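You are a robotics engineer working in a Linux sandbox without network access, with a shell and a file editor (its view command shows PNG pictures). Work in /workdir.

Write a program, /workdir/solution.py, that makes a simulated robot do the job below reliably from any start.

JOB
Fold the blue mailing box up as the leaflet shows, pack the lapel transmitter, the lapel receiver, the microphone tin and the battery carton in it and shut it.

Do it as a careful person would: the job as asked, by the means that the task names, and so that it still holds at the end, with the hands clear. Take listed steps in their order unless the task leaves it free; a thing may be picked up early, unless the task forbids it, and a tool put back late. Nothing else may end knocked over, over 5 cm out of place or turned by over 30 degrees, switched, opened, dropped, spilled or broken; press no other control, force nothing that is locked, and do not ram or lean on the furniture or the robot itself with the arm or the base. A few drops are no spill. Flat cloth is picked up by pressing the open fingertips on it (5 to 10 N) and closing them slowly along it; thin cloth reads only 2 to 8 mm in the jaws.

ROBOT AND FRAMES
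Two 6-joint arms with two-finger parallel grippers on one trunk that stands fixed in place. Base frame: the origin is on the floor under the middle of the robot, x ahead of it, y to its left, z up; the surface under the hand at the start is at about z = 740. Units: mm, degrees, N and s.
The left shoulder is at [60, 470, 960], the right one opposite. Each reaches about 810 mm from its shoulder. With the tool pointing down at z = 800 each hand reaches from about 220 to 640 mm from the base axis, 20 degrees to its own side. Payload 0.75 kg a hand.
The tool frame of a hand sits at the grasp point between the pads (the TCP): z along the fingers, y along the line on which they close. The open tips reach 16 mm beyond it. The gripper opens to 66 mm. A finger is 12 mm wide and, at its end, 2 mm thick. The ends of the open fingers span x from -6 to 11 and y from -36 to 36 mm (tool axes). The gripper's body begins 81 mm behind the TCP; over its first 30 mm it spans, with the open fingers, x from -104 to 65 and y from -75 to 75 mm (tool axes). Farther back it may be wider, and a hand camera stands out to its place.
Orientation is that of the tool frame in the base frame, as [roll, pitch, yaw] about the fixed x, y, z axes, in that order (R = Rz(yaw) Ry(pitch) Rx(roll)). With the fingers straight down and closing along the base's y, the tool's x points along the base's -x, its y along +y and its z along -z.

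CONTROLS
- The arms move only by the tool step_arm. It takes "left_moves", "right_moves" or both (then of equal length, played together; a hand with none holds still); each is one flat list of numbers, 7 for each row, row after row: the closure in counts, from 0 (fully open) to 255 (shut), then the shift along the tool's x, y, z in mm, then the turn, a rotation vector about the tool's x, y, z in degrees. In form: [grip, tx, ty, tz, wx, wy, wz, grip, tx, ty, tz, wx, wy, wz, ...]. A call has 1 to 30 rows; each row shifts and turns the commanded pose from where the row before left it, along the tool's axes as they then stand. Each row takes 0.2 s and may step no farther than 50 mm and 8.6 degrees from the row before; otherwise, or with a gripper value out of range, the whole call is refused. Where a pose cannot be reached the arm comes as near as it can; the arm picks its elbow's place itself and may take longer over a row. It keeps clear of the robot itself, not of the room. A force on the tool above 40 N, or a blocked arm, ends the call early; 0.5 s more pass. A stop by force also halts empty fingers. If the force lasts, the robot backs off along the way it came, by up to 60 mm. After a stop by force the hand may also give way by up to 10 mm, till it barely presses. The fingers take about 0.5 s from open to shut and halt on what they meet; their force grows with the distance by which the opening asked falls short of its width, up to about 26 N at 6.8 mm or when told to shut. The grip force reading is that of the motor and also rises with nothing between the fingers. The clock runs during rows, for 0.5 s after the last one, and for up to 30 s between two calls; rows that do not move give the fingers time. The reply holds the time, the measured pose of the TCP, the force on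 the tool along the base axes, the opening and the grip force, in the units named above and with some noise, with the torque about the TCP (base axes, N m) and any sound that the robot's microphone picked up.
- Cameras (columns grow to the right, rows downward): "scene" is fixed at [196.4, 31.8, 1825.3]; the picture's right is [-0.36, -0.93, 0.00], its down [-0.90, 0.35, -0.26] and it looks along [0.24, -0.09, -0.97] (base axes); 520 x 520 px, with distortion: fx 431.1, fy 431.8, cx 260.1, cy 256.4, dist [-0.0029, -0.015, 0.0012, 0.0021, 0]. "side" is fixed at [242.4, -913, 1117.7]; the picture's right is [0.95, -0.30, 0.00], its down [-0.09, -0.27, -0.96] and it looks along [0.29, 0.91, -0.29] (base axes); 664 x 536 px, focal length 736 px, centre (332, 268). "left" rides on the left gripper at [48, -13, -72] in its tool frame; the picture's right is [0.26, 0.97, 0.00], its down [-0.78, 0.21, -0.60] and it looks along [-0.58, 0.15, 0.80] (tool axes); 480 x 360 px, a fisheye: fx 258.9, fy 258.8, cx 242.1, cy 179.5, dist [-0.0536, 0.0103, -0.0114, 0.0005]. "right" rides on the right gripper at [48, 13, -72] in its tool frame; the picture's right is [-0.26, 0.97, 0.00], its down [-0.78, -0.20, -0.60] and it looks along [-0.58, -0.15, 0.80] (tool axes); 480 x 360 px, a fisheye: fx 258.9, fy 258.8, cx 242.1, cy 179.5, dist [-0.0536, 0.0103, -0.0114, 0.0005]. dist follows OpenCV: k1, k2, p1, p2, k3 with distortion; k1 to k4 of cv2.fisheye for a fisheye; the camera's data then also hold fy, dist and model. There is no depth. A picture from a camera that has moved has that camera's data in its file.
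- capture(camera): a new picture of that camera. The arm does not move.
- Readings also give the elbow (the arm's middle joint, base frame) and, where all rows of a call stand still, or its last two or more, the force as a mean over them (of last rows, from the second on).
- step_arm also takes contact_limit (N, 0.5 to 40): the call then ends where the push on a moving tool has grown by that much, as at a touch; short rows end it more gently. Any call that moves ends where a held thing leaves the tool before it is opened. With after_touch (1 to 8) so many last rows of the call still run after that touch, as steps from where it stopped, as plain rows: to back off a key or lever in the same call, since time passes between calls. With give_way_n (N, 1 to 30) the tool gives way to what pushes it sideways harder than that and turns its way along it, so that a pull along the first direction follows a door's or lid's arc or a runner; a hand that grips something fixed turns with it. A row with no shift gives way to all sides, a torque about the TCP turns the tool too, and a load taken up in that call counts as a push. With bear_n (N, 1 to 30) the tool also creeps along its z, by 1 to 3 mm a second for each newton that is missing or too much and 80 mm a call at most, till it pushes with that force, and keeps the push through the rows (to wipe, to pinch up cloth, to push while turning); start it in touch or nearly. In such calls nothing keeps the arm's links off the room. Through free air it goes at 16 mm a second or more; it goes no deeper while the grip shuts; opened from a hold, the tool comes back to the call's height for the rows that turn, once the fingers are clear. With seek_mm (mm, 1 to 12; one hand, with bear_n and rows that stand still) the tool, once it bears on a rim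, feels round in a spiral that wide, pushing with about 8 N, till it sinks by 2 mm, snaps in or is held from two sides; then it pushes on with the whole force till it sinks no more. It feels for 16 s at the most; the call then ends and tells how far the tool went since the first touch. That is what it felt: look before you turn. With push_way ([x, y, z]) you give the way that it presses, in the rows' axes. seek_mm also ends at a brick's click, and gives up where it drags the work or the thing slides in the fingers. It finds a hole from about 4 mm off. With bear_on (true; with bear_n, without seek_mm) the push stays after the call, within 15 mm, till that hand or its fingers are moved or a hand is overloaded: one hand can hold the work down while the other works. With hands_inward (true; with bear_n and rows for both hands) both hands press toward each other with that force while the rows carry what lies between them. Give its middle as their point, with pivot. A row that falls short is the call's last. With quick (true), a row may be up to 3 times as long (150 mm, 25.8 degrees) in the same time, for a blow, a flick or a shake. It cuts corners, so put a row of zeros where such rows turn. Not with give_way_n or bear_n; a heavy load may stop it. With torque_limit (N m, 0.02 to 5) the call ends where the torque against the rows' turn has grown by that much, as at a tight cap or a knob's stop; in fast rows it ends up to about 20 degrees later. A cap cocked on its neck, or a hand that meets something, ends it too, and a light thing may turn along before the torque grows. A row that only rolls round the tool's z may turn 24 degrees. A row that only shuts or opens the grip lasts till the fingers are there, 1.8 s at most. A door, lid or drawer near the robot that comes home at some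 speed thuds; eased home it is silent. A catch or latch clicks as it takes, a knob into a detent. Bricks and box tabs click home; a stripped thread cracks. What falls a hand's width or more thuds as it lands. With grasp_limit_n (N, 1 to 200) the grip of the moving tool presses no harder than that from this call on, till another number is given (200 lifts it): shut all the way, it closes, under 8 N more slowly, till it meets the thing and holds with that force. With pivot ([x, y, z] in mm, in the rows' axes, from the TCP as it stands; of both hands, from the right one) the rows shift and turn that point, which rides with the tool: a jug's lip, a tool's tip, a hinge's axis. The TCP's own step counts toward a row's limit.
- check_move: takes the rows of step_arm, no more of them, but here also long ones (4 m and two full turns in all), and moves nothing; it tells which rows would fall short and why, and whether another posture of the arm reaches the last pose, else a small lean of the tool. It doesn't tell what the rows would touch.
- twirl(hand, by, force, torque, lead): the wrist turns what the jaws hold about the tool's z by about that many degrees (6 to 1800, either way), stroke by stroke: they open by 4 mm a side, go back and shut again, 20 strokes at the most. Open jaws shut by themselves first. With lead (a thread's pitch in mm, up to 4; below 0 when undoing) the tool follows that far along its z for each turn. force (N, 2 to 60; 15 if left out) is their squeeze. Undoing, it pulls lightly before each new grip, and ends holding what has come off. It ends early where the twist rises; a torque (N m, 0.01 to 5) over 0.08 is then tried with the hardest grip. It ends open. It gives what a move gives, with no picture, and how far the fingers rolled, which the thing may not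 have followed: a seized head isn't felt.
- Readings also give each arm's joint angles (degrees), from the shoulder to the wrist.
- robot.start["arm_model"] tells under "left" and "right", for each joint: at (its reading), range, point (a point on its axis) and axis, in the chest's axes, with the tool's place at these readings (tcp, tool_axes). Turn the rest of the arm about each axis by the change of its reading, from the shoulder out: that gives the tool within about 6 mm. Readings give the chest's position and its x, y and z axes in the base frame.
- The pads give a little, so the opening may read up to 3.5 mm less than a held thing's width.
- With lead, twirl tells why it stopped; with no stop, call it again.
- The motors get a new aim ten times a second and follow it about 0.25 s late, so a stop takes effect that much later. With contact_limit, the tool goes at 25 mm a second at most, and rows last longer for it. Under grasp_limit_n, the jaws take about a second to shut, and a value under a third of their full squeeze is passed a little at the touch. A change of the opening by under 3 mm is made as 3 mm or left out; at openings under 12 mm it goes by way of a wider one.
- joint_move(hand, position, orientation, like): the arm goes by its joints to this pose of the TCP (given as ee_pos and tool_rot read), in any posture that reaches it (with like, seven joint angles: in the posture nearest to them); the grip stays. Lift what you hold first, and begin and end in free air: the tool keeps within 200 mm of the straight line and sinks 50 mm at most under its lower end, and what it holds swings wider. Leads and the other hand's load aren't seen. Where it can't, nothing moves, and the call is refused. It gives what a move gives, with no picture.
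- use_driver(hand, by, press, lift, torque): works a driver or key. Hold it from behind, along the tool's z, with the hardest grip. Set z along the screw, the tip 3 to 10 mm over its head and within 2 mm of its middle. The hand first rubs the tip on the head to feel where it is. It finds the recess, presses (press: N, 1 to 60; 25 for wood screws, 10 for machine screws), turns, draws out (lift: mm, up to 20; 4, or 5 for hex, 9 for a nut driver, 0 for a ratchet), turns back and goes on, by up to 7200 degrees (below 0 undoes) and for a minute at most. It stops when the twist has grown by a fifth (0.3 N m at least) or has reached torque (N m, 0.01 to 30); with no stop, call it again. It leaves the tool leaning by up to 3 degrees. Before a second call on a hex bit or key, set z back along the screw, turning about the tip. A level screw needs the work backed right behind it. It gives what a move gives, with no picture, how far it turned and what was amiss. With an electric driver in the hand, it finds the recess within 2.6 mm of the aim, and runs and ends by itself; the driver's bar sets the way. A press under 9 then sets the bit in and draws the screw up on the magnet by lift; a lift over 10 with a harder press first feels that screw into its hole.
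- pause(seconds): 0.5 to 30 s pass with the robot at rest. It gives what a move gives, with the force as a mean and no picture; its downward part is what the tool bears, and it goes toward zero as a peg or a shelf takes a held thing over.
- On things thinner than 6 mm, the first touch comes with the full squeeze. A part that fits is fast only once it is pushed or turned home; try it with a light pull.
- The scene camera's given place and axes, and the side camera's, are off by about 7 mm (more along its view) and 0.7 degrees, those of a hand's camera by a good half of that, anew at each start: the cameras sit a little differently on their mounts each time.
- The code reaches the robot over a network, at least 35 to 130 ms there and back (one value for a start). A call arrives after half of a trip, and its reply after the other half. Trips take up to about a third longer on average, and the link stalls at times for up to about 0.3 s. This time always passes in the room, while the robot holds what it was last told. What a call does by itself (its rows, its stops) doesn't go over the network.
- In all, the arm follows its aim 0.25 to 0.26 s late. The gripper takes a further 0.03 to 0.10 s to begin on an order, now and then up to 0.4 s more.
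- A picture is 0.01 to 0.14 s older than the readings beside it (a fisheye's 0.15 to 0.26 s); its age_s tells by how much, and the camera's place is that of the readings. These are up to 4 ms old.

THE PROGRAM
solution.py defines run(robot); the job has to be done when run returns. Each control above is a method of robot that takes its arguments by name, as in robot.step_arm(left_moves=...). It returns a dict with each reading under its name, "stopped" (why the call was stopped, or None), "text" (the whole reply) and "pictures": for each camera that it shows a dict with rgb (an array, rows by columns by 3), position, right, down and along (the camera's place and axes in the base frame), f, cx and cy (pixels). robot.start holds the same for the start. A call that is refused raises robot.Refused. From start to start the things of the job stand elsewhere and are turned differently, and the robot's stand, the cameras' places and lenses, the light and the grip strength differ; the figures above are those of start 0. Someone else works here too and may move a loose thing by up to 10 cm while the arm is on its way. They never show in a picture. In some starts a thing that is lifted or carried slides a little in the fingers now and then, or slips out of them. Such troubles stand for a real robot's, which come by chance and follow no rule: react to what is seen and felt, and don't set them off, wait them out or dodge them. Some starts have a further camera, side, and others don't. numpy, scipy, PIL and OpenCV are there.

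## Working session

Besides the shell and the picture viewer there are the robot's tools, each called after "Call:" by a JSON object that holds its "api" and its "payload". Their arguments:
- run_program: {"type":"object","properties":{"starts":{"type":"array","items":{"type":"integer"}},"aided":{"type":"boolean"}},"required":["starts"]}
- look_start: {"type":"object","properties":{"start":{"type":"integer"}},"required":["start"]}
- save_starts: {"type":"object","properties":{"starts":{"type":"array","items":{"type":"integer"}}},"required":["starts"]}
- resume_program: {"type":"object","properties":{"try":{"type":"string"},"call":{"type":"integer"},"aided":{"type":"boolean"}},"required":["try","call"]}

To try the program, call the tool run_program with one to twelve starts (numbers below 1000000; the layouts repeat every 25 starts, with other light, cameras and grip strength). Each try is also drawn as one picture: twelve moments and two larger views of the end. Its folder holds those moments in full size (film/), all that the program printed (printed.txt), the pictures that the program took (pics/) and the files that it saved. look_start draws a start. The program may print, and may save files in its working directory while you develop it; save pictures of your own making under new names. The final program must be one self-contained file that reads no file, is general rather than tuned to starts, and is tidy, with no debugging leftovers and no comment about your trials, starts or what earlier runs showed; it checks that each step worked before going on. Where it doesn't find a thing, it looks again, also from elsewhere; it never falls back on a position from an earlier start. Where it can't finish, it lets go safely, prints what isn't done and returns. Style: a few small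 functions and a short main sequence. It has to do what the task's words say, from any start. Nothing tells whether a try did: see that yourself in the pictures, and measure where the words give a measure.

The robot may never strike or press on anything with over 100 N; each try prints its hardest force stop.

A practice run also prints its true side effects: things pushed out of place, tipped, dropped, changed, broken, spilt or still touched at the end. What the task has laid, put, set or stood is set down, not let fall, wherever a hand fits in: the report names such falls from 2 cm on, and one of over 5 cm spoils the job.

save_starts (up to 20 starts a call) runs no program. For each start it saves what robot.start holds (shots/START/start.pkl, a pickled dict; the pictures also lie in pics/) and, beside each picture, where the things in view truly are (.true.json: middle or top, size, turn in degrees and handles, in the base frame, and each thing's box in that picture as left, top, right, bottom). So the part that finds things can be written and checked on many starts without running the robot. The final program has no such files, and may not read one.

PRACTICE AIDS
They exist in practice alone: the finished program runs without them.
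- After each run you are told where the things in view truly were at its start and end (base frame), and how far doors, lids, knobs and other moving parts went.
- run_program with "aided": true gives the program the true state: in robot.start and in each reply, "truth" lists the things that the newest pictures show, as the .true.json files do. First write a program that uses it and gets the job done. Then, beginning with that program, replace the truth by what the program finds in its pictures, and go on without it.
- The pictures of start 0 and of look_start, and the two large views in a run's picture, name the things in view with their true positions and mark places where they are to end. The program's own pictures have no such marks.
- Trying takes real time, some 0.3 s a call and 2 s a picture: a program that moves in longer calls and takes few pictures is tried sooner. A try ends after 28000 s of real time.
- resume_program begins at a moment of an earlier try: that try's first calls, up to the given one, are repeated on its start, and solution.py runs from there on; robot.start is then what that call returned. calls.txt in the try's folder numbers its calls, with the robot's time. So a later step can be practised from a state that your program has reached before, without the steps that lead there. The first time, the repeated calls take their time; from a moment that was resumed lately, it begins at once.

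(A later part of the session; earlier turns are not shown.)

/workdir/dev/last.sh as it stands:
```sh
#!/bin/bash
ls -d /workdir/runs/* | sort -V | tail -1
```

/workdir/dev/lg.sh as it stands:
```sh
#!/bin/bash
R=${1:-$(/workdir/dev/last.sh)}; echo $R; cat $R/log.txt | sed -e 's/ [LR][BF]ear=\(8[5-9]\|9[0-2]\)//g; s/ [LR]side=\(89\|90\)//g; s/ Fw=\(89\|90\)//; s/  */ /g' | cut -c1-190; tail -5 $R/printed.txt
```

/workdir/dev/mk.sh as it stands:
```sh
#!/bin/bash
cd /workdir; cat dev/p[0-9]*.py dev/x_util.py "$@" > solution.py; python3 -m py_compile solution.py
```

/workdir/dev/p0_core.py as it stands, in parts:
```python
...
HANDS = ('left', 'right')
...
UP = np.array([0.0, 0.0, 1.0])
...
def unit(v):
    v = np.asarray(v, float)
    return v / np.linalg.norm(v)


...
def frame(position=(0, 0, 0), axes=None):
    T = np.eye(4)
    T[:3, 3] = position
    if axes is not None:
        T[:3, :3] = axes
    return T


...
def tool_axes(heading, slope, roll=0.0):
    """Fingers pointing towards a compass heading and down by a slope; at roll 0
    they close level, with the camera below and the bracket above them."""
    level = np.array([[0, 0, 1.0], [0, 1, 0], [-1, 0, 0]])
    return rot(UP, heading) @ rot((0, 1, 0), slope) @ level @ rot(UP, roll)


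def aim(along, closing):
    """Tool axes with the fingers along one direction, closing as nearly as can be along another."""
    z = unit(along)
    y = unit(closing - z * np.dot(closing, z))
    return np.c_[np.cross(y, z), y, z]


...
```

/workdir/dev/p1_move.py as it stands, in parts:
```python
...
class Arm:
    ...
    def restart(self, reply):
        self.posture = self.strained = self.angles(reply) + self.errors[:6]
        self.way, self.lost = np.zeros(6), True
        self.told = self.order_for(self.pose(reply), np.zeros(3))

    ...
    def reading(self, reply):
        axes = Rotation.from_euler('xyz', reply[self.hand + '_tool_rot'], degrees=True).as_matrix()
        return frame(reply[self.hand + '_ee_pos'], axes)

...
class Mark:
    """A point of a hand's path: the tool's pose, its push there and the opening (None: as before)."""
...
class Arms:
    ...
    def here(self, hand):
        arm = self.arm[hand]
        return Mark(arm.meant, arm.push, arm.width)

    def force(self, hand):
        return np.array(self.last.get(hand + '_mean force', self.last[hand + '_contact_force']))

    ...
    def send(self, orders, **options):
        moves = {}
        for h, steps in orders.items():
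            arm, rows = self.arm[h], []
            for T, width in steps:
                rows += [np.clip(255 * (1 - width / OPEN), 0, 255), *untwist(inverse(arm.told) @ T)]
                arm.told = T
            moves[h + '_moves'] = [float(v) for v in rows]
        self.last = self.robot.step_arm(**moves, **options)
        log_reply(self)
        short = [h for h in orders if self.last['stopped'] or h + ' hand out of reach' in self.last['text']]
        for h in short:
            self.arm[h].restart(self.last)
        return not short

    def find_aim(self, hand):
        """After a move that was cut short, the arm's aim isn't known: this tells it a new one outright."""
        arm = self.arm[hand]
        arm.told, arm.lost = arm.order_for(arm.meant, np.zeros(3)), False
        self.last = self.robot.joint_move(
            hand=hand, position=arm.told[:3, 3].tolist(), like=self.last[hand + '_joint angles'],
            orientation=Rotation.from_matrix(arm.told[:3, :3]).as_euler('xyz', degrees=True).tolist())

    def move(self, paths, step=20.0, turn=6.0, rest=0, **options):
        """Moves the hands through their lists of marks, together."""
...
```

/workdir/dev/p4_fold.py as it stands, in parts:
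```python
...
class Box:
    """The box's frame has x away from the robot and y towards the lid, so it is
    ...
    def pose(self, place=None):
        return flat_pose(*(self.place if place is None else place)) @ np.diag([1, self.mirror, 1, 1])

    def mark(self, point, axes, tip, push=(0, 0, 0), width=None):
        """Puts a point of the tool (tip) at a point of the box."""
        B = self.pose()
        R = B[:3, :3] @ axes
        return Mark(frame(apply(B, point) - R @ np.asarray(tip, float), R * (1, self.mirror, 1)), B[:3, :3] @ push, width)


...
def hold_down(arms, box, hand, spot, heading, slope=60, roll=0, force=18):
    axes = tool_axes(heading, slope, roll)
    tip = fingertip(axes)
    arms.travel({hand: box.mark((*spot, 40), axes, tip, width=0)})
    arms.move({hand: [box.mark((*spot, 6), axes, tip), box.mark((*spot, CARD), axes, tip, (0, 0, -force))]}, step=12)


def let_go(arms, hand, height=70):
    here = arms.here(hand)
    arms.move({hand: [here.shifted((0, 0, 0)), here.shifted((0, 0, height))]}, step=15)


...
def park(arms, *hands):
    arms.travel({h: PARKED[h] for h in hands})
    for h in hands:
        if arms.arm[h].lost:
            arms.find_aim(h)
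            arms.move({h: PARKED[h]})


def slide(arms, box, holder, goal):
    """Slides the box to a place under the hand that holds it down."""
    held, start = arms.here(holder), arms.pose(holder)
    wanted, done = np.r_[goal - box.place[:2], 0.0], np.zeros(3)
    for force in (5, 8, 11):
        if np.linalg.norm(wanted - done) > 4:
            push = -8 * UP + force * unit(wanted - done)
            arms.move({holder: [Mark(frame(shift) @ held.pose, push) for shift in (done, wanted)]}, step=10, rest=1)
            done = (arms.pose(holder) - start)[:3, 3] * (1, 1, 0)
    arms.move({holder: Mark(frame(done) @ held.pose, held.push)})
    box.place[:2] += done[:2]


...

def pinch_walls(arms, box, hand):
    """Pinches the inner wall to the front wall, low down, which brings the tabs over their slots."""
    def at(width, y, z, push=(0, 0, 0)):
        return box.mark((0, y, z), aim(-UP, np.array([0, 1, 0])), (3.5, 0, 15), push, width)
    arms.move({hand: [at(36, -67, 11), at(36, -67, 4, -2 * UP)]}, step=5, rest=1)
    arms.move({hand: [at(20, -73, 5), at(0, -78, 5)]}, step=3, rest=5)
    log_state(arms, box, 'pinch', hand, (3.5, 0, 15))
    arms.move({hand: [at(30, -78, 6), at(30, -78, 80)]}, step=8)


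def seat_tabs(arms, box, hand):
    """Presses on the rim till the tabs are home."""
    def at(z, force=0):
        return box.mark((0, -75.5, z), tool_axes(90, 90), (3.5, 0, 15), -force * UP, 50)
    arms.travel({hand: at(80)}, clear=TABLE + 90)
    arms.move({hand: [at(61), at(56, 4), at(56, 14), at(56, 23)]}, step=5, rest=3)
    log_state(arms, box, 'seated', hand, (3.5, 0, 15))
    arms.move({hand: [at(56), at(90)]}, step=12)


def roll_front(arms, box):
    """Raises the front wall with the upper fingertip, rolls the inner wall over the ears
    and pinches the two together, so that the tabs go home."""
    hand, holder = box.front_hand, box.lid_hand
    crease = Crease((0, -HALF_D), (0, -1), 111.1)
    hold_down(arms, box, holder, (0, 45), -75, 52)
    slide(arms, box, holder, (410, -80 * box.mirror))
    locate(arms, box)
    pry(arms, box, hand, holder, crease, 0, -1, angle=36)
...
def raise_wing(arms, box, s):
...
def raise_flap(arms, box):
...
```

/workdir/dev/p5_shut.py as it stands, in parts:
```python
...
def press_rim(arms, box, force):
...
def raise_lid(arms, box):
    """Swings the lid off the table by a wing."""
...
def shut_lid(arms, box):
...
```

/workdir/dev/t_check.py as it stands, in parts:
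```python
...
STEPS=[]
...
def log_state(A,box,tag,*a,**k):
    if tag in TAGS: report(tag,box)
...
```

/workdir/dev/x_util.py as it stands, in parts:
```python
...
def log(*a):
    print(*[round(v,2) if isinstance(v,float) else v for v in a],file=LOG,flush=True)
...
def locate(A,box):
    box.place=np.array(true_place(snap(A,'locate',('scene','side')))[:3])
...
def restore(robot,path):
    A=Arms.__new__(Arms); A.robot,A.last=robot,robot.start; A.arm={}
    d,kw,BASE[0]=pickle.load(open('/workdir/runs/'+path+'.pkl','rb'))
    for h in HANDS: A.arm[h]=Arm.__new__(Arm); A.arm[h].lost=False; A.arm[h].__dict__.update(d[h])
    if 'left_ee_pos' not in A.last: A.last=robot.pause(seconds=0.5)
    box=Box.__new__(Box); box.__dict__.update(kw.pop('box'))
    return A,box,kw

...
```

Call:
{"api": "resume_program", "payload": {"try": "043_start10", "call": 163, "aided": true}}

```text
start 10: the program ran to its end; ended at 388 s after 52 calls; force stops 0; side effects: lapel box is still touched; picture: runs/056_start10/film.png
truly, at the start (base frame, mm): blue mailing box middle [388.0, -31.0, 741.0], turned 1.0 degrees; lapel transmitter middle [514.0, -312.0, 750.0], turned -90.0 degrees; blue mailing box inside top [388.0, -30.0, 743.0], turned 1.0 degrees; lapel receiver middle [383.0, -343.0, 750.0], turned -22.0 degrees; microphone tin middle [565.0, 422.0, 749.0], turned -160.0 degrees; battery carton middle [548.0, 304.0, 748.0], turned 34.0 degrees; blue mailing box front wall middle [389.0, -140.0, 741.0], turned to -0.0 degrees (shut 90.0, open 0.0); blue mailing box left lid wing middle [268.0, 182.0, 741.0], turned to 0.0 degrees (shut 90.0, open 0.0); blue mailing box lid middle [385.0, 180.0, 741.0], turned to 0.0 degrees (shut 90.0, open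 0.0); blue mailing box back wall middle [387.0, 77.0, 741.0], turned to -0.0 degrees (shut 90.0, open 0.0); blue mailing box wall top middle [390.0, -170.0, 741.0], turned to -0.0 degrees (shut 90.0, open 0.0); blue mailing box left back ear middle [259.0, 74.0, 741.0], turned to 0.0 degrees (shut 90.0, open 0.0); blue mailing box left front ear middle [261.0, -141.0, 741.0], turned to -0.0 degrees (shut 90.0, open 0.0); blue mailing box inner wall middle [390.0, -199.0, 741.0], turned to -0.0 degrees (shut 90.0, open 0.0); blue mailing box left side middle [260.0, -33.0, 741.0], turned to 0.0 degrees (shut 90.0, open 0.0); blue mailing box lid flap middle [384.0, 278.0, 741.0], turned to 0.0 degrees (shut 90.0, open 0.0)
truly, at the end (base frame, mm): blue mailing box middle [425.0, -78.0, 741.0], turned -1.0 degrees; lapel transmitter middle [514.0, -312.0, 750.0], turned -90.0 degrees; blue mailing box inside top [425.0, -77.0, 743.0], turned -1.0 degrees; lapel receiver middle [383.0, -343.0, 750.0], turned -22.0 degrees; microphone tin middle [565.0, 422.0, 749.0], turned -160.0 degrees; battery carton middle [548.0, 304.0, 748.0], turned 34.0 degrees; blue mailing box front wall middle [423.0, -160.0, 768.0], turned to 89.7 degrees (shut 90.0, open 0.0); blue mailing box inner wall middle [423.0, -153.0, 770.0], turned to 103.3 degrees (shut 90.0, open 0.0); blue mailing box wall top middle [423.0, -157.0, 795.0], turned to 75.7 degrees (shut 90.0, open 0.0); blue mailing box back wall middle [427.0, 30.0, 741.0], turned to 0.0 degrees (shut 90.0, open 0.0); blue mailing box left back ear middle [354.0, 3.0, 768.0], turned to 87.3 degrees (shut 90.0, open 0.0); blue mailing box left front ear middle [350.0, -155.0, 768.0], turned to 89.6 degrees (shut 90.0, open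 0.0); blue mailing box right back ear middle [499.0, 1.0, 768.0], turned to 85.0 degrees (shut 90.0, open 0.0); blue mailing box left side middle [323.0, -76.0, 768.0], turned to 89.8 degrees (shut 90.0, open 0.0); blue mailing box right side middle [526.0, -81.0, 768.0], turned to 90.4 degrees (shut 90.0, open 0.0); blue mailing box lid middle [430.0, 133.0, 741.0], turned to -0.0 degrees (shut 90.0, open 0.0)
truly, parts that move: blue mailing box front wall turns from 90 (shut) to 0 (open) degrees: -0 at the start, -0 to 90.5 on the way, 89.7 at the end; blue mailing box left lid wing turns from 90 (shut) to 0 (open) degrees: 0 at the start, 0 to 0 on the way, 0 at the end; blue mailing box lid turns from 90 (shut) to 0 (open) degrees: 0 at the start, -0.3 to 0 on the way, -0 at the end; blue mailing box back wall turns from 90 (shut) to 0 (open) degrees: -0 at the start, -0 to 0.3 on the way, 0 at the end; blue mailing box wall top turns from 90 (shut) to 0 (open) degrees: -0 at the start, -0 to 97.9 on the way, 75.7 at the end; blue mailing box left back ear turns from 90 (shut) to 0 (open) degrees: 0 at the start, 0 to 87.5 on the way, 87.3 at the end; blue mailing box left front ear turns from 90 (shut) to 0 (open) degrees: -0 at the start, -0 to 91.4 on the way, 89.6 at the end; blue mailing box inner wall turns from 90 (shut) to 0 (open) degrees: -0 at the start, -0 to 109.4 on the way, 103.3 at the end
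```

```bash
cd /workdir; dev/lg.sh
```

```text
/workdir/runs/056_start10
20 angles 88.8 89.0 74.2 tab y -59.13 z 3.39 w 23.5 grip 17.2
pinch 14 angles 89.1 74.0 97.4 tab y -66.92 z 3.21 w 16.3 grip 13.6
 open angles 89.2 73.6 98.1 tab y -67.21 z 3.19 w 20.6 grip 1.9
pinch 11 angles 89.7 69.7 107.5 tab y -72.49 z 2.97 w 11.4 grip 5.2
 open angles 89.7 69.8 107.4 tab y -72.49 z 2.96 w 17.4 grip 0.0
!! call 180 {'stopped in row 5 (right hand)': 'the held thing left the tool; the commanded pose is now the measured one'}
pinch 10 angles 89.9 69.4 109.1 tab y -73.72 z 2.92 w 10.6 grip 1.3
 open angles 89.8 69.5 109.0 tab y -73.72 z 2.93 w 15.0 grip 0.0
pinch 9 angles 89.9 69.4 109.1 tab y -73.72 z 2.92 w 9.9 grip 11.4
 open angles 89.8 69.4 109.1 tab y -73.73 z 2.94 w 14.6 grip 0.1
pinch 8 angles 89.9 69.4 109.2 tab y -73.82 z 2.92 w 9.9 grip 12.3
 open angles 89.9 69.4 109.2 tab y -73.82 z 2.92 w 13.6 grip 0.1
pinch 7 angles 89.9 69.4 109.4 tab y -74.01 z 2.92 w 9.8 grip 13.9
 open angles 89.9 69.4 109.4 tab y -74.01 z 2.92 w 12.6 grip 0.0
pinch 6 angles 89.9 71.3 108.8 tab y -75.16 z 2.69 w 8.6 grip 14.9
 open angles 89.7 74.3 104.7 tab y -74.02 z 2.39 w 11.4 grip 0.2
pinch 5 angles 89.8 75.7 104.6 tab y -75.20 z 2.20 w 8.6 grip 19.2
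 open angles 89.7 75.7 103.3 tab y -73.97 z 2.23 w 11.4 grip 0.2
```

```bash
cd /workdir; python3 - <<'E'
s=open('dev/p4_fold.py').read()
a=s.index('def pinch_walls('); b=s.index('def roll_front')
s=s[:a]+'''def pinch_walls(arms, box, hand):
    """Pinches the inner wall to the front wall, low down and a little harder each time.
    That walks the tabs over the base till they drop into their slots."""
    def at(width, y, z, push=(0, 0, 0)):
        return box.mark((0, y, z), aim(-UP, np.array([0, 1, 0])), (3.5, 0, 15), push, width)
    arms.move({hand: [at(36, -67, 11), at(36, -67, 4, -2 * UP)]}, step=5, rest=1)
    arms.move({hand: at(20, -73, 5)}, step=3, rest=1)
    for width in (14, 11, 9, 7.5, 6.5, 5.5, 4.5, 3, 0):
        arms.move({hand: at(width, -77, 5)}, step=3, rest=2)
        tab_state(arms, 'pinch %.1f' % width, hand)
        arms.move({hand: at(arms.width(hand) + 4, -77, 5)}, rest=1)
    tab_state(arms, 'open', hand)
    arms.move({hand: [at(30, -78, 6), at(30, -78, 85)]}, step=8)


def seat_tabs(arms, box, hand):
    """Presses on the rim till the tabs are home."""
    def at(z, force=0):
        return box.mark((0, -75.5, z), tool_axes(-90, 90), (3.5, 0, 15), -force * UP, 50)
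    arms.move({hand: at(85)}, turn=8)
    arms.move({hand: [at(61), at(56, 4), at(56, 14), at(56, 23)]}, step=5, rest=3)
    log_state(arms, box, 'seated', hand, (3.5, 0, 15))
    arms.move({hand: [at(56), at(90)]}, step=12)


'''+s[b:]
open('dev/p4_fold.py','w').write(s)
s=open('dev/p1_move.py').read()
s=s.replace('''        for h in short:
            self.arm[h].restart(self.last)
        return not short''','''        for h in short:
            self.arm[h].restart(self.last)
            if self.last['stopped']:
                self.arm[h].told = self.arm[h].reading(self.last)
        return not short''')
open('dev/p1_move.py','w').write(s)
E
cat > dev/c1.py <<'E'
def save(*a,**k): pass
def tab_state(*a): pass
TAGS=['front up','seated','front','wing','flap','rim','let go','over','out','pressed']
box=Box(415,-25,0,1); box.folds={'side+':90,'side-':90,'front ear+':90,'front ear-':90,'back ear+':90,'back ear-':90}
roll_front(A,box); raise_wing(A,box,1); raise_wing(A,box,-1); raise_flap(A,box); park(A,*HANDS); box.place=np.array([408,-55,0.]); STEPS.clear()
press_rim(A,box,18); raise_lid(A,box); shut_lid(A,box)
E
python3 dev/t_check.py dev/c1.py
```

```text
front up: rows 137 hands (48, 121)
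   left  spare 106 q2max  49 q4    0..  62 q5   19..  64 q6  -84..   8 jump   6 | body z  30 plate 145 leaflet 159 card  24
   right spare 154 q2max  30 q4    0..  24 q5   34..  64 q6    5..  28 jump   5 | body z  76 plate 161 leaflet 132 card  75
seated: rows 116 hands (23, 86)
   left  spare 106 q2max  49 q4   46..  46 q5   20..  20 q6  -64.. -64 jump   0 | body z  30 plate 145 leaflet 163 card  24
   right spare 127 q2max  41 q4    0..  56 q5   39..  61 q6  -31.. 131 jump   7 | body z  80 plate 173 leaflet 135 card  28
front: rows 63 hands (30, 0)
   left  spare  70 q2max  55 q4    0..  46 q5   20..  64 q6  -64..   8 jump   5 | body z  30 plate 145 leaflet 163 card  24
   right spare 129 q2max  33 q4    0..   0 q5   56..  64 q6    8.. 131 jump   7 | body z 132 plate 161 leaflet 196 card  99
wing: rows 149 hands (30, 101)
   left  spare  55 q2max  57 q4    0..  46 q5   56..  71 q6    8.. 105 jump   6 | body z  23 plate 161 leaflet  45 card  51
   right spare  64 q2max  56 q4    0..   7 q5   20..  64 q6  -10..   8 jump   4 | body z  30 plate  86 leaflet 203 card  28
wing: rows 138 hands (17, 87)
   left  spare 176 q2max  33 q4  -19..   0 q5   24..  64 q6  -27..   8 jump   4 | body z  66 plate  30 leaflet 240 card  34
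   right spare  22 q2max  67 q4    2..  34 q5   30..  48 q6  -57..  -4 jump   5 | body z  30 plate 112 leaflet 115 card  20
flap: rows 115 hands (26, 90)
   left  spare 207 q2max  28 q4   -7..   0 q5   10..  64 q6    8..  53 jump   5 | body z  56 plate 140 leaflet 181 card  26
   right spare  22 q2max  62 q4   28..  36 q5   33..  50 q6  -56.. -47 jump   2 | body z  26 plate 190 leaflet 124 card  16
rim: rows 26 hands (497, 16)
   left  spare 334 q2max -22 q4    0..   0 q5   64..  64 q6    8..   8 jump   0 | body z 252 plate 161 leaflet 417 card 262
   right spare 202 q2max  30 q4    0..  67 q5   38..  64 q6 -114..   8 jump   7 | body z  77 plate 161 leaflet 177 card  78
let go: rows 59 hands (60, 45)
   left  spare  54 q2max  46 q4  -10..  69 q5   23..  95 q6 -112..   8 jump  11 | body z  55 plate  65 leaflet 239 card  20
   right spare 204 q2max  30 q4   67..  67 q5   38..  38 q6 -114..-114 jump   0 | body z  77 plate 163 leaflet 177 card  78
over: rows 54 hands (48, 53)
   left  spare  83 q2max  40 q4    1..  87 q5   34..  64 q6 -147.. -25 jump  10 | body z  23 plate 153 leaflet 152 card  28
   right spare 204 q2max  30 q4   67..  67 q5   38..  38 q6 -114..-114 jump   0 | body z  77 plate 163 leaflet 177 card  78
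out: rows 45 hands (17, 30)
   left  spare  76 q2max  45 q4   13..  15 q5   32..  34 q6  -25.. -22 jump   0 | body z 109 plate 150 leaflet 220 card  59
   right spare 204 q2max  32 q4   65..  78 q5   38..  47 q6 -126..-113 jump   1 | body z  67 plate 162 leaflet 172 card  75
pressed: rows 7 hands (50, 1)
   left  spare  75 q2max  48 q4   13..  14 q5   30..  31 q6  -23.. -22 jump   0 | body z  86 plate 143 leaflet 206 card  40
   right spare 226 q2max  28 q4   75..  75 q5   44..  44 q6 -126..-126 jump   0 | body z  79 plate 164 leaflet 179 card 112
```

```bash
cd /workdir; cat > dev/e2.py <<'E'
def run(robot):
    A,box,_=restore(robot,'043_start10/rolled')
    pinch_walls(A,box,'right'); seat_tabs(A,box,'right'); park(A,'right'); slide(A,box,'left',(410,-125)); let_go(A,'left'); park(A,*HANDS); locate(A,box); save(A,'tray',box=box)
    raise_wing(A,box,1); raise_wing(A,box,-1); save(A,'wings',box=box)
    raise_flap(A,box); park(A,*HANDS); save(A,'flap',box=box)
    locate(A,box); hold_down(A,box,'left',(0,180),-60,70); slide(A,box,'left',(408,-50)); let_go(A,'left'); park(A,'left','right'); locate(A,box); save(A,'slid',box=box)
    press_rim(A,box,18); raise_lid(A,box); shut_lid(A,box); save(A,'shut',box=box)
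E
dev/mk.sh dev/e2.py
```

```text
(no output)
```

Call:
{"api": "resume_program", "payload": {"try": "043_start10", "call": 163, "aided": true}}

```text
start 10: the program crashed; ended at 531 s after 129 calls; force stops 4, the hardest at 40 N; side effects: none; picture: runs/057_start10/film.png
truly, at the start (base frame, mm): blue mailing box middle [388.0, -31.0, 741.0], turned 1.0 degrees; lapel transmitter middle [514.0, -312.0, 750.0], turned -90.0 degrees; blue mailing box inside top [388.0, -30.0, 743.0], turned 1.0 degrees; lapel receiver middle [383.0, -343.0, 750.0], turned -22.0 degrees; microphone tin middle [565.0, 422.0, 749.0], turned -160.0 degrees; battery carton middle [548.0, 304.0, 748.0], turned 34.0 degrees; blue mailing box front wall middle [389.0, -140.0, 741.0], turned to -0.0 degrees (shut 90.0, open 0.0); blue mailing box left lid wing middle [268.0, 182.0, 741.0], turned to 0.0 degrees (shut 90.0, open 0.0); blue mailing box lid middle [385.0, 180.0, 741.0], turned to 0.0 degrees (shut 90.0, open 0.0); blue mailing box back wall middle [387.0, 77.0, 741.0], turned to -0.0 degrees (shut 90.0, open 0.0); blue mailing box wall top middle [390.0, -170.0, 741.0], turned to -0.0 degrees (shut 90.0, open 0.0); blue mailing box left back ear middle [259.0, 74.0, 741.0], turned to 0.0 degrees (shut 90.0, open 0.0); blue mailing box left front ear middle [261.0, -141.0, 741.0], turned to -0.0 degrees (shut 90.0, open 0.0); blue mailing box inner wall middle [390.0, -199.0, 741.0], turned to -0.0 degrees (shut 90.0, open 0.0); blue mailing box left side middle [260.0, -33.0, 741.0], turned to 0.0 degrees (shut 90.0, open 0.0); blue mailing box lid flap middle [384.0, 278.0, 741.0], turned to 0.0 degrees (shut 90.0, open 0.0)
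truly, at the end (base frame, mm): blue mailing box middle [437.0, -113.0, 742.0], turned -4.0 degrees; lapel transmitter middle [514.0, -312.0, 750.0], turned -90.0 degrees; blue mailing box inside top [438.0, -112.0, 743.0], turned -4.0 degrees; lapel receiver middle [383.0, -343.0, 750.0], turned -22.0 degrees; microphone tin middle [565.0, 422.0, 749.0], turned -160.0 degrees; battery carton middle [548.0, 304.0, 748.0], turned 34.0 degrees; blue mailing box lid middle [452.0, 97.0, 741.0], turned to 0.0 degrees (shut 90.0, open 0.0); blue mailing box lid flap middle [459.0, 196.0, 742.0], turned to 0.2 degrees (shut 90.0, open 0.0); blue mailing box left lid wing middle [335.0, 109.0, 742.0], turned to 0.7 degrees (shut 90.0, open 0.0); blue mailing box back wall middle [445.0, -5.0, 742.0], turned to -0.0 degrees (shut 90.0, open 0.0); blue mailing box right lid wing middle [570.0, 93.0, 742.0], turned to 0.3 degrees (shut 90.0, open 0.0); blue mailing box left back ear middle [371.0, -29.0, 768.0], turned to 86.8 degrees (shut 90.0, open 0.0); blue mailing box right back ear middle [515.0, -38.0, 768.0], turned to 84.9 degrees (shut 90.0, open 0.0); blue mailing box left side middle [336.0, -106.0, 768.0], turned to 89.9 degrees (shut 90.0, open 0.0); blue mailing box right side middle [539.0, -120.0, 768.0], turned to 90.3 degrees (shut 90.0, open 0.0); blue mailing box inner wall middle [432.0, -188.0, 769.0], turned to 90.0 degrees (shut 90.0, open 0.0)
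truly, parts that move: blue mailing box front wall turns from 90 (shut) to 0 (open) degrees: -0 at the start, -0 to 90.5 on the way, 89.5 at the end; blue mailing box left lid wing turns from 90 (shut) to 0 (open) degrees: 0 at the start, 0 to 0.7 on the way, 0.7 at the end; blue mailing box lid turns from 90 (shut) to 0 (open) degrees: 0 at the start, -0.3 to 0.1 on the way, 0 at the end; blue mailing box back wall turns from 90 (shut) to 0 (open) degrees: -0 at the start, -0.3 to 0.3 on the way, -0 at the end; blue mailing box wall top turns from 90 (shut) to 0 (open) degrees: -0 at the start, -0 to 97.9 on the way, 89.3 at the end; blue mailing box left back ear turns from 90 (shut) to 0 (open) degrees: 0 at the start, 0 to 86.9 on the way, 86.8 at the end; blue mailing box left front ear turns from 90 (shut) to 0 (open) degrees: -0 at the start, -0 to 91.4 on the way, 89.6 at the end; blue mailing box inner wall turns from 90 (shut) to 0 (open) degrees: -0 at the start, -0 to 100.6 on the way, 90 at the end
Traceback (most recent call last):
  File "solution.py", line 1025, in run
    raise_wing(A,box,1); raise_wing(A,box,-1); save(A,'wings',box=box)
                         ~~~~~~~~~~^^^^^^^^^^
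  File "solution.py", line 841, in raise_wing
    park(arms, hand)
    ~~~~^^^^^^^^^^^^
  File "solution.py", line 700, in park
    arms.find_aim(h)
    ~~~~~~~~~~~~~^^^
  File "solution.py", line 394, in find_aim
    self.last = self.robot.joint_move(
                ~~~~~~~~~~~~~~~~~~~~~^
Refused: it found no way there; nothing moved
```

```bash
cd /workdir; dev/lg.sh
```

```text
/workdir/runs/057_start10
pinch 14.0 angles 89.1 74.3 97.0 tab y -66.81 z 3.19 w 16.3 grip 12.1
!! call 170 {'stopped in row 1 (right hand)': 'the held thing left the tool; the commanded pose is now the measured one'}
pinch 11.0 angles 89.6 78.5 100.6 tab y -73.99 z 1.91 w 11.4 grip 0.5
!! call 174 {'heard': 'click, click'}
pinch 9.0 angles 89.6 80.4 99.4 tab y -74.61 z 1.68 w 9.8 grip 2.3
pinch 7.5 angles 89.6 80.8 99.6 tab y -75.17 z 1.63 w 8.6 grip 13.9
pinch 6.5 angles 89.6 81.4 99.0 tab y -75.16 z 1.56 w 8.6 grip 14.4
pinch 5.5 angles 89.6 81.9 98.5 tab y -75.15 z 1.50 w 8.6 grip 14.9
pinch 4.5 angles 89.6 82.4 98.0 tab y -75.14 z 1.45 w 9.0 grip 8.4
pinch 3.0 angles 89.6 82.9 97.5 tab y -75.13 z 1.39 w 8.6 grip 11.4
pinch 0.0 angles 89.6 83.1 97.3 tab y -75.13 z 1.36 w 8.3 grip 23.4
open angles 89.5 82.8 96.3 tab y -73.91 z 1.43 w 12.5 grip 0.0
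# seated tip [ 1.4 -76.4 57.4] err [ 1.4 -0.9 1.4] w 49.8 | [423.0, -76.0] -2.0 inw=90 wtop=89
saved tray resume at 219
!! call 221 {'right hand out of reach, approached as far as the arm can': 'row 6 (row 6: joint 2 at its end (1 is at the shoulder); short by 1
!! call 222 {'right hand out of reach, approached as far as the arm can': 'row 1 (row 1: joint 2 at its end (1 is at the shoulder); short by 2
!! call 223 {'right hand out of reach, approached as far as the arm can': 'row 1 (row 1: joint 2 at its end (1 is at the shoulder); short by 3
!! call 224 {'right hand out of reach, approached as far as the arm can': 'row 1 (row 1: joint 2 at its end (1 is at the shoulder); short by 2
!! call 225 {'right hand out of reach, approached as far as the arm can': 'row 1 (row 1: joint 2 at its end (1 is at the shoulder); short by 7
# pried False tip [122.3 205.8 44.4] err [-13.9 -32.2 22.9] w 65.9 | [422.0, -79.0] -2.0
# pried False tip [117.9 204.4 39.9] err [-18.3 -33.6 18.4] w 65.9 | [422.0, -80.0] -2.0
!! call 238 {'right hand out of reach, approached as far as the arm can': 'row 4 (row 4: joint 2 at its end (1 is at the shoulder); short by 7
!! call 240 {'right hand out of reach, approached as far as the arm can': 'row 1 (row 1: joint 2 at its end (1 is at the shoulder); short by 9
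# pried True tip [141.4 216.4 46.9] err [ 5.2 -21.6 25.4] w 65.9 | [422.0, -80.0] -2.0
!! call 243 {'right hand out of reach, approached as far as the arm can': 'row 1 (row 1: joint 2 at its end (1 is at the shoulder); short by 8
# released tip [157.5 224.2 58.3] err [ 7.5 -13.8 50.3] w 65.9 | [422.0, -80.0] -2.0
# folded tip [ 67.7 231.6 39.9] err [-1.3 -6.4 19.4] w 30.2 | [422.0, -80.0] -2.0
# wing tip [-178.9 509.6 200.1] err [-7.6 -4.3 10.1] w 65.9 | [414.0, -100.0] -1.0 inw=90
!! call 262 {'right hand out of reach, approached as far as the arm can': 'row 4 (row 4: joint 2 at its end (1 is at the shoulder); short by 6
!! call 263 {'right hand out of reach, approached as far as the arm can': 'row 1 (row 1: joint 2 at its end (1 is at the shoulder); short by 1
!! call 264 {'right hand out of reach, approached as far as the arm can': 'row 1 (row 1: joint 2 at its end (1 is at the shoulder); short by 2
!! call 265 {'right hand out of reach, approached as far as the arm can': 'row 1 (row 1: joint 2 at its end (1 is at the shoulder); short by 1
!! call 266 {'right hand out of reach, approached as far as the arm can': 'row 1 (row 1: joint 2 at its end (1 is at the shoulder); short by 9
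!! call 267 {'right hand out of reach, approached as far as the arm can': 'row 1 (row 1: joint 2 at its end (1 is at the shoulder); short by 1
!! call 270 {'the right wrist leant on something, up to 15 N': ''}
!! call 271 {'the right wrist leant on something, up to 17 N': '', 'stopped in row 3 (right hand)': 'the force on the tool passed its limit at
!! call 272 {'the right wrist leant on something, up to 21 N': '', 'stopped in row 21 (left hand)': 'the force on the tool passed its limit at
!! call 273 {'the right wrist leant on something, up to 7 N': '', 'stopped in row 7 (left hand)': 'the arm was blocked (hand on the other arm)
# pried True tip [-134.7 167.4 69.2] err [0. 0. 0.] w 65.9 | [436.0, -111.0] -4.0
!! call 275 {'the right wrist leant on something, up to 7 N': ''}
# released tip [-145.2 163.8 59.1] err [ 4.8 -43.2 51.1] w 65.9 | [436.0, -112.0] -4.0
!! call 279 {'left hand out of reach, approached as far as the arm can': 'row 4 (row 4: the arm would meet the other arm; short by 5.0 mm and 
!! call 281 {'the right wrist leant on something, up to 10 N': '', 'stopped in row 2 (right hand)': 'the force on the tool passed its limit at
# folded tip [-144.5 166.3 45.7] err [-2.1 1.9 2.1] w 30.1 | [437.0, -113.0] -4.0
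!! call 289 {'the right wrist leant on something, up to 13 N': ''}
!! call 290 {'the right wrist leant on something, up to 6 N': ''}
!! call 291 {'the right wrist leant on something, up to 6 N': '', 'stopped in row 5 (right hand)': 'the force on the tool passed its limit at 
           ~~~~~~~~~~~~^^
Refused: it found no way there; nothing moved
```

```bash
cd /workdir; cat > dev/e2.py <<'E'
def run(robot):
    A,box,_=restore(robot,'057_start10/tray')
    for h in HANDS: A.find_aim(h)
    for spot,head,slope in (((0,45),-75,52),((0,180),-60,70)):
      for down in (4,8,16):
        for d in ((0,-25),(0,25)):
            locate(A,box); p0=box.place.copy()
            hold_down(A,box,'left',spot,head,slope,force=down); held=A.here('left'); s0=A.pose('left')
            push=-down*UP+0.6*down*unit(np.r_[d,0])
            A.move({'left':[Mark(held.pose,push),Mark(frame(np.r_[d,0])@held.pose,push)]},step=5,rest=1)
            s1=A.pose('left'); f=A.force('left'); locate(A,box)
            log(spot,'down',down,d,'finger',(s1-s0)[:3,3],'box',box.place-p0,'force',f)
            A.move({'left':[Mark(frame((s1-s0)[:3,3]*(1,1,0))@held.pose,held.push)]}); let_go(A,'left',40)
E
dev/mk.sh dev/e2.py
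```

```text
(no output)
```

Call:
{"api": "resume_program", "payload": {"try": "057_start10", "call": 219, "aided": true}}

```text
start 10: the program ran to its end; ended at 537 s after 110 calls; force stops 0; side effects: none; picture: runs/058_start10/film.png
truly, at the start (base frame, mm): blue mailing box middle [388.0, -31.0, 741.0], turned 1.0 degrees; lapel transmitter middle [514.0, -312.0, 750.0], turned -90.0 degrees; blue mailing box inside top [388.0, -30.0, 743.0], turned 1.0 degrees; lapel receiver middle [383.0, -343.0, 750.0], turned -22.0 degrees; microphone tin middle [565.0, 422.0, 749.0], turned -160.0 degrees; battery carton middle [548.0, 304.0, 748.0], turned 34.0 degrees; blue mailing box front wall middle [389.0, -140.0, 741.0], turned to -0.0 degrees (shut 90.0, open 0.0); blue mailing box left lid wing middle [268.0, 182.0, 741.0], turned to 0.0 degrees (shut 90.0, open 0.0); blue mailing box lid middle [385.0, 180.0, 741.0], turned to 0.0 degrees (shut 90.0, open 0.0); blue mailing box back wall middle [387.0, 77.0, 741.0], turned to -0.0 degrees (shut 90.0, open 0.0); blue mailing box wall top middle [390.0, -170.0, 741.0], turned to -0.0 degrees (shut 90.0, open 0.0); blue mailing box left back ear middle [259.0, 74.0, 741.0], turned to 0.0 degrees (shut 90.0, open 0.0); blue mailing box left front ear middle [261.0, -141.0, 741.0], turned to -0.0 degrees (shut 90.0, open 0.0); blue mailing box inner wall middle [390.0, -199.0, 741.0], turned to -0.0 degrees (shut 90.0, open 0.0); blue mailing box left side middle [260.0, -33.0, 741.0], turned to 0.0 degrees (shut 90.0, open 0.0); blue mailing box lid flap middle [384.0, 278.0, 741.0], turned to 0.0 degrees (shut 90.0, open 0.0)
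truly, at the end (base frame, mm): blue mailing box middle [443.0, -124.0, 742.0], turned -2.0 degrees; lapel transmitter middle [514.0, -312.0, 750.0], turned -90.0 degrees; blue mailing box inside top [444.0, -123.0, 743.0], turned -2.0 degrees; lapel receiver middle [383.0, -343.0, 750.0], turned -22.0 degrees; microphone tin middle [565.0, 422.0, 749.0], turned -160.0 degrees; battery carton middle [548.0, 304.0, 748.0], turned 34.0 degrees; blue mailing box lid middle [450.0, 87.0, 741.0], turned to 0.0 degrees (shut 90.0, open 0.0); blue mailing box back wall middle [447.0, -16.0, 742.0], turned to -0.0 degrees (shut 90.0, open 0.0); blue mailing box right back ear middle [518.0, -45.0, 768.0], turned to 84.5 degrees (shut 90.0, open 0.0); blue mailing box left back ear middle [374.0, -42.0, 768.0], turned to 86.3 degrees (shut 90.0, open 0.0); blue mailing box right lid wing middle [567.0, 87.0, 742.0], turned to 0.7 degrees (shut 90.0, open 0.0); blue mailing box left lid wing middle [332.0, 94.0, 742.0], turned to 0.8 degrees (shut 90.0, open 0.0); blue mailing box lid flap middle [453.0, 185.0, 742.0], turned to 0.8 degrees (shut 90.0, open 0.0); blue mailing box right side middle [545.0, -127.0, 768.0], turned to 90.4 degrees (shut 90.0, open 0.0); blue mailing box left side middle [342.0, -121.0, 768.0], turned to 89.9 degrees (shut 90.0, open 0.0); blue mailing box inner wall middle [441.0, -199.0, 769.0], turned to 90.0 degrees (shut 90.0, open 0.0)
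truly, parts that move: blue mailing box front wall turns from 90 (shut) to 0 (open) degrees: -0 at the start, -0 to 90.5 on the way, 89.5 at the end; blue mailing box left lid wing turns from 90 (shut) to 0 (open) degrees: 0 at the start, 0 to 0.8 on the way, 0.8 at the end; blue mailing box lid turns from 90 (shut) to 0 (open) degrees: 0 at the start, -0.4 to 0.1 on the way, 0 at the end; blue mailing box back wall turns from 90 (shut) to 0 (open) degrees: -0 at the start, -0.3 to 0.3 on the way, -0 at the end; blue mailing box wall top turns from 90 (shut) to 0 (open) degrees: -0 at the start, -0 to 97.9 on the way, 89.3 at the end; blue mailing box left back ear turns from 90 (shut) to 0 (open) degrees: 0 at the start, 0 to 86.9 on the way, 86.3 at the end; blue mailing box left front ear turns from 90 (shut) to 0 (open) degrees: -0 at the start, -0 to 91.4 on the way, 89.6 at the end; blue mailing box inner wall turns from 90 (shut) to 0 (open) degrees: -0 at the start, -0 to 100.6 on the way, 90 at the end
```

```bash
cd /workdir; dev/lg.sh
```

```text
/workdir/runs/058_start10
(0, 45) down 4 (0, -25) finger [ 3.8 -21. 0.1] box [ 5. -19. -0.] force [-6.5 9.6 7. ]
(0, 45) down 4 (0, 25) finger [-1.8 21.8 -0. ] box [-1. 17. 0.] force [ 6.3 -9.4 -0.3]
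(0, 45) down 8 (0, -25) finger [ 3.6 -25.2 -0. ] box [ 4. -25. 0.4] force [-5.5 12.2 11.4]
(0, 45) down 8 (0, 25) finger [-2.7 20.1 0.2] box [-2. 18. 0.] force [ 4. -10.3 6.4]
(0, 45) down 16 (0, -25) finger [ 2.4 -28. 0.1] box [ 3. -28. 0.] force [-4.3 13.1 19.5]
(0, 45) down 16 (0, 25) finger [-2.8 19.6 0.4] box [-3. 19. 0.] force [ 7.3 -16.8 17.5]
(0, 180) down 4 (0, -25) finger [ 0.7 -25.7 -0.1] box [ 2. -19. -0.] force [-5.3 8.9 5.4]
(0, 180) down 4 (0, 25) finger [-0.4 21.3 0. ] box [ 1. 14. 0.3] force [ 5.4 -9. 0.6]
(0, 180) down 8 (0, -25) finger [ 3.3 -25.5 0.1] box [ 4. -22. 0.] force [-6.1 10.7 10. ]
(0, 180) down 8 (0, 25) finger [-1.7 22.3 0.2] box [ 0. 19. 0.3] force [ 4.8 -9.5 6.2]
(0, 180) down 16 (0, -25) finger [ 2.4 -28.2 -0.1] box [ 4. -29. 0.] force [-5. 12.7 20.3]
(0, 180) down 16 (0, 25) finger [-1.6 17.7 0.2] box [-1. 18. 0.] force [ 6.1 -14.5 18.9]
```

```bash
cd /workdir; python3 - <<'E'
s=open('dev/p1_move.py').read()
s=s.replace('''            if self.last['stopped']:
                self.arm[h].told = self.arm[h].reading(self.last)
''','''        if self.last['stopped']:
            for arm in self.arm.values():
                arm.told = arm.reading(self.last)
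''')
open('dev/p1_move.py','w').write(s)
s=open('dev/p4_fold.py').read()
s=s.replace('''    for force in (5, 8, 11):
        if np.linalg.norm(wanted - done) > 4:
            push = -8 * UP + force * unit(wanted - done)''','''    for force in (7, 10, 12):
        if np.linalg.norm(wanted - done) > 4:
            push = -15 * UP + force * unit(wanted - done)''')
open('dev/p4_fold.py','w').write(s)
E
cat > dev/e2.py <<'E'
def run(robot):
    A,box,_=restore(robot,'057_start10/tray')
    for h in HANDS: A.find_aim(h)
    locate(A,box); hold_down(A,box,'left',(0,45),-75,52); slide(A,box,'left',(405,-125)); let_go(A,'left'); park(A,*HANDS); locate(A,box); log(box.place); save(A,'tray',box=box)
    raise_wing(A,box,1); raise_wing(A,box,-1); save(A,'wings',box=box)
    raise_flap(A,box); park(A,*HANDS); save(A,'flap',box=box)
    locate(A,box); hold_down(A,box,'left',(0,180),-60,70); slide(A,box,'left',(408,-50)); let_go(A,'left'); park(A,'left','right'); locate(A,box); save(A,'slid',box=box)
    press_rim(A,box,18); raise_lid(A,box); shut_lid(A,box); save(A,'shut',box=box)
E
dev/mk.sh dev/e2.py
```

```text
(no output)
```

Call:
{"api": "resume_program", "payload": {"try": "057_start10", "call": 219, "aided": true}}

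```text
start 10: the program ran to its end; ended at 725 s after 163 calls; force stops 0; side effects: lapel box lid is still touched; picture: runs/059_start10/film.png
truly, at the start (base frame, mm): blue mailing box middle [388.0, -31.0, 741.0], turned 1.0 degrees; lapel transmitter middle [514.0, -312.0, 750.0], turned -90.0 degrees; blue mailing box inside top [388.0, -30.0, 743.0], turned 1.0 degrees; lapel receiver middle [383.0, -343.0, 750.0], turned -22.0 degrees; microphone tin middle [565.0, 422.0, 749.0], turned -160.0 degrees; battery carton middle [548.0, 304.0, 748.0], turned 34.0 degrees; blue mailing box front wall middle [389.0, -140.0, 741.0], turned to -0.0 degrees (shut 90.0, open 0.0); blue mailing box left lid wing middle [268.0, 182.0, 741.0], turned to 0.0 degrees (shut 90.0, open 0.0); blue mailing box lid middle [385.0, 180.0, 741.0], turned to 0.0 degrees (shut 90.0, open 0.0); blue mailing box back wall middle [387.0, 77.0, 741.0], turned to -0.0 degrees (shut 90.0, open 0.0); blue mailing box wall top middle [390.0, -170.0, 741.0], turned to -0.0 degrees (shut 90.0, open 0.0); blue mailing box left back ear middle [259.0, 74.0, 741.0], turned to 0.0 degrees (shut 90.0, open 0.0); blue mailing box left front ear middle [261.0, -141.0, 741.0], turned to -0.0 degrees (shut 90.0, open 0.0); blue mailing box inner wall middle [390.0, -199.0, 741.0], turned to -0.0 degrees (shut 90.0, open 0.0); blue mailing box left side middle [260.0, -33.0, 741.0], turned to 0.0 degrees (shut 90.0, open 0.0); blue mailing box lid flap middle [384.0, 278.0, 741.0], turned to 0.0 degrees (shut 90.0, open 0.0)
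truly, at the end (base frame, mm): blue mailing box middle [419.0, -50.0, 741.0], turned -4.0 degrees; lapel transmitter middle [514.0, -312.0, 750.0], turned -90.0 degrees; blue mailing box inside top [419.0, -48.0, 743.0], turned -4.0 degrees; lapel receiver middle [383.0, -343.0, 750.0], turned -22.0 degrees; microphone tin middle [565.0, 422.0, 749.0], turned -160.0 degrees; battery carton middle [548.0, 304.0, 748.0], turned 34.0 degrees; blue mailing box lid middle [420.0, -30.0, 831.0], turned to 67.0 degrees (shut 90.0, open 0.0); blue mailing box lid flap middle [414.0, -119.0, 871.0], turned to 21.2 degrees (shut 90.0, open 0.0); blue mailing box wall top middle [414.0, -128.0, 795.0], turned to 89.5 degrees (shut 90.0, open 0.0); blue mailing box front wall middle [413.0, -132.0, 768.0], turned to 89.5 degrees (shut 90.0, open 0.0); blue mailing box inner wall middle [414.0, -125.0, 769.0], turned to 89.7 degrees (shut 90.0, open 0.0); blue mailing box left lid wing middle [322.0, -37.0, 815.0], turned to 89.0 degrees (shut 90.0, open 0.0); blue mailing box right lid wing middle [516.0, -49.0, 815.0], turned to 88.0 degrees (shut 90.0, open 0.0); blue mailing box left side middle [317.0, -44.0, 768.0], turned to 89.7 degrees (shut 90.0, open 0.0); blue mailing box back wall middle [424.0, 34.0, 768.0], turned to 84.3 degrees (shut 90.0, open 0.0); blue mailing box left back ear middle [351.0, 33.0, 768.0], turned to 89.3 degrees (shut 90.0, open 0.0)
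truly, parts that move: blue mailing box front wall turns from 90 (shut) to 0 (open) degrees: -0 at the start, -0 to 90.5 on the way, 89.5 at the end; blue mailing box left lid wing turns from 90 (shut) to 0 (open) degrees: 0 at the start, 0 to 149.4 on the way, 89 at the end; blue mailing box lid turns from 90 (shut) to 0 (open) degrees: 0 at the start, -1.7 to 88.9 on the way, 67 at the end; blue mailing box back wall turns from 90 (shut) to 0 (open) degrees: -0 at the start, -0.1 to 90.5 on the way, 84.3 at the end; blue mailing box wall top turns from 90 (shut) to 0 (open) degrees: -0 at the start, -0 to 89.9 on the way, 89.5 at the end; blue mailing box left back ear turns from 90 (shut) to 0 (open) degrees: 0 at the start, 0 to 90 on the way, 89.3 at the end; blue mailing box left front ear turns from 90 (shut) to 0 (open) degrees: -0 at the start, -0 to 89.6 on the way, 89.6 at the end; blue mailing box inner wall turns from 90 (shut) to 0 (open) degrees: -0 at the start, -0 to 90 on the way, 89.7 at the end
```

```bash
cd /workdir; dev/lg.sh | sed -e 's/ inw=9[01]//; s/ wtop=\(89\|90\)//'
```

```text
/workdir/runs/059_start10
[ 409. -125. -3.2]
saved tray resume at 233
# pried True tip [136.8 242.8 15.6] err [ 0.6 4.8 -6. ] w 66.1 | [404.0, -114.0] -2.0 Rwing=20
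# released tip [149.3 237.6 8.5] err [-0.7 -0.4 0.5] w 65.9 | [404.0, -114.0] -2.0 Rwing=6
# folded tip [ 70.2 237.3 22.1] err [ 1.2 -0.7 1.7] w 30.1 | [404.0, -114.0] -2.0 Rwing=145
# wing tip [-153.2 549.7 190.9] err [-1.3 0.3 0.9] w 65.9 | [404.0, -114.0] -2.0 Rwing=88
# pried False tip [-113.2 215.4 25.8] err [23. 8.4 4.3] w 65.9 | [417.0, -110.0] -2.0 Lwing=4 Rwing=88
# pried True tip [-135. 209.3 19.5] err [ 1.2 2.3 -2.1] w 65.9 | [418.0, -110.0] -2.0 Lwing=30 Rwing=88
# released tip [-152.4 208.5 8.3] err [-2.4 1.5 0.3] w 65.9 | [418.0, -110.0] -2.0 Lwing=10 Rwing=88
# folded tip [-68.8 208.1 19.6] err [ 0.3 1.1 -0.9] w 30.6 | [418.0, -110.0] -2.0 Lwing=149 Rwing=88
# wing tip [-167.5 545.1 191.3] err [-1.7 0.2 1.3] w 65.9 | [418.0, -110.0] -2.0 Lwing=89 Rwing=88
saved wings resume at 302
# pried True tip [-18.2 329.9 19. ] err [-0.2 2.6 -2.3] w 65.9 | [419.0, -110.0] -2.0 Lwing=89 flap=25 Rwing=88
# released tip [-19. 341.3 9.7] err [-1. 0.3 1.7] w 65.9 | [419.0, -110.0] -2.0 Lwing=89 flap=7 Rwing=88
# folded tip [-15.6 265.9 33.2] err [ 2.4 -0.6 3.1] w 38.6 | [419.0, -110.0] -2.0 Lwing=89 flap=124 Rwing=88
# flap tip [-167. 545.5 190.4] err [-0.2 0.6 0.4] w 65.9 | [419.0, -110.0] -2.0 Lwing=89 flap=62 Rwing=88
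saved flap resume at 323
saved slid resume at 335
# rim tip [ -2.5 -76.7 57.1] err [-2.5 0.3 1.1] w 39.7 | [410.0, -61.0] -2.0
# gripped tip [-96.5 193.5 22.6] err [-0.5 -1.5 2.6] w 1.9 | [410.0, -60.0] -2.0 Lwing=91
# lifted tip [-96.2 135.3 105.6] err [-0.2 4. 0.6] w 1.9 | [411.0, -60.0] -2.0 tilt 3 Bw=43 Lwing=91 lid=10 flap=61
# let go tip [-96.5 176.2 121.5] err [-0.5 0.6 0.4] w 33.9 | [411.0, -59.0] -2.0 Bw=10 Lwing=89 lid=-2 flap=61
# upright tip [ -1.1 87.4 160.8] err [-1.1 0.9 1.7] w 0.0 | [415.0, -64.0] -4.0 Bw=83 inw=89 Lwing=89 lid=10 flap=61 Rwing=88
# over tip [ -0.5 -2.7 113.7] err [-0.5 0.5 0.8] w 0.0 | [415.0, -64.0] -4.0 Bw=90 inw=89 Lwing=89 lid=55 flap=61 Rwing=88
saved over resume at 354
# 156 tip [ -0.9 -11.9 98.7] err [-0.9 -1.7 2.1] w 0.0 | [415.0, -65.0] -4.0 Bw=90 inw=89 Lwing=89 lid=65 flap=61 Rwing=88
# flap 65 tip [ -1.4 -82.8 100.2] err [-1.4 -0.4 0.2] w 0.0 | [415.0, -65.0] -4.0 Bw=90 inw=89 Lwing=89 lid=66 flap=66 Rwing=88
# flap 80 tip [ -0.6 -78.4 94.7] err [-0.6 -1.2 0.4] w 0.0 | [416.0, -61.0] -4.0 Bw=90 inw=89 Lwing=89 lid=67 flap=71 Rwing=88
# flap 95 tip [ 0.5 -73.1 90.3] err [ 0.5 -2.2 0.1] w 0.0 | [417.0, -56.0] -4.0 Bw=90 inw=89 Lwing=89 lid=69 flap=74 Rwing=88
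# flap 108 tip [ 2.2 -68. 88. ] err [ 2.2 -3.4 0. ] w 0.0 | [418.0, -52.0] -3.0 Bw=89 inw=89 Lwing=89 lid=70 flap=76 Rwing=88
# in 161 tip [ -1.6 -13.3 88.2] err [-1.6 -0.7 0.1] w 0.0 | [417.0, -48.0] -4.0 Bw=90 inw=89 Lwing=89 lid=75 flap=72 Rwing=88
# in 167 tip [ -1.8 -14.7 78.4] err [-1.8 0.9 0.4] w 0.0 | [417.0, -47.0] -4.0 Bw=90 inw=89 Lwing=89 lid=80 flap=69 Rwing=88
# out tip [ -1.7 -15. 78.4] err [-1.7 0.7 0.4] w 0.0 | [417.0, -47.0] -4.0 Bw=90 inw=89 Lwing=89 lid=80 flap=63 Rwing=88
# pressed tip [ 0.5 -19.3 60.6] err [ 0.5 -0.8 5. ] w 0.0 | [419.0, -50.0] -4.0 Bw=90 Lwing=89 lid=89 flap=2 Rwing=88
saved pressed resume at 373
# off 175 tip [ 0.6 -20.2 70. ] err [ 0.6 -2.2 5.7] w 0.0 | [419.0, -50.0] -4.0 Bw=90 Lwing=89 lid=85 flap=21 Rwing=88
# off 165 tip [ -1.1 -15. 83.2] err [-1.1 -0.2 1.8] w 0.0 | [418.0, -50.0] -4.0 Bw=86 Lwing=89 lid=80 flap=21 Rwing=88
# off 150 tip [ 0.2 -4.5 108.6] err [ 0.2 -0.1 3.2] w 0.0 | [419.0, -50.0] -4.0 Bw=85 Lwing=89 lid=69 flap=21 Rwing=88
# later tip [ 0.8 -2.4 112.3] err [0.8 2. 6.8] w 0.0 | [419.0, -50.0] -4.0 Bw=84 Lwing=89 lid=67 flap=21 Rwing=88
saved shut resume at 382
```

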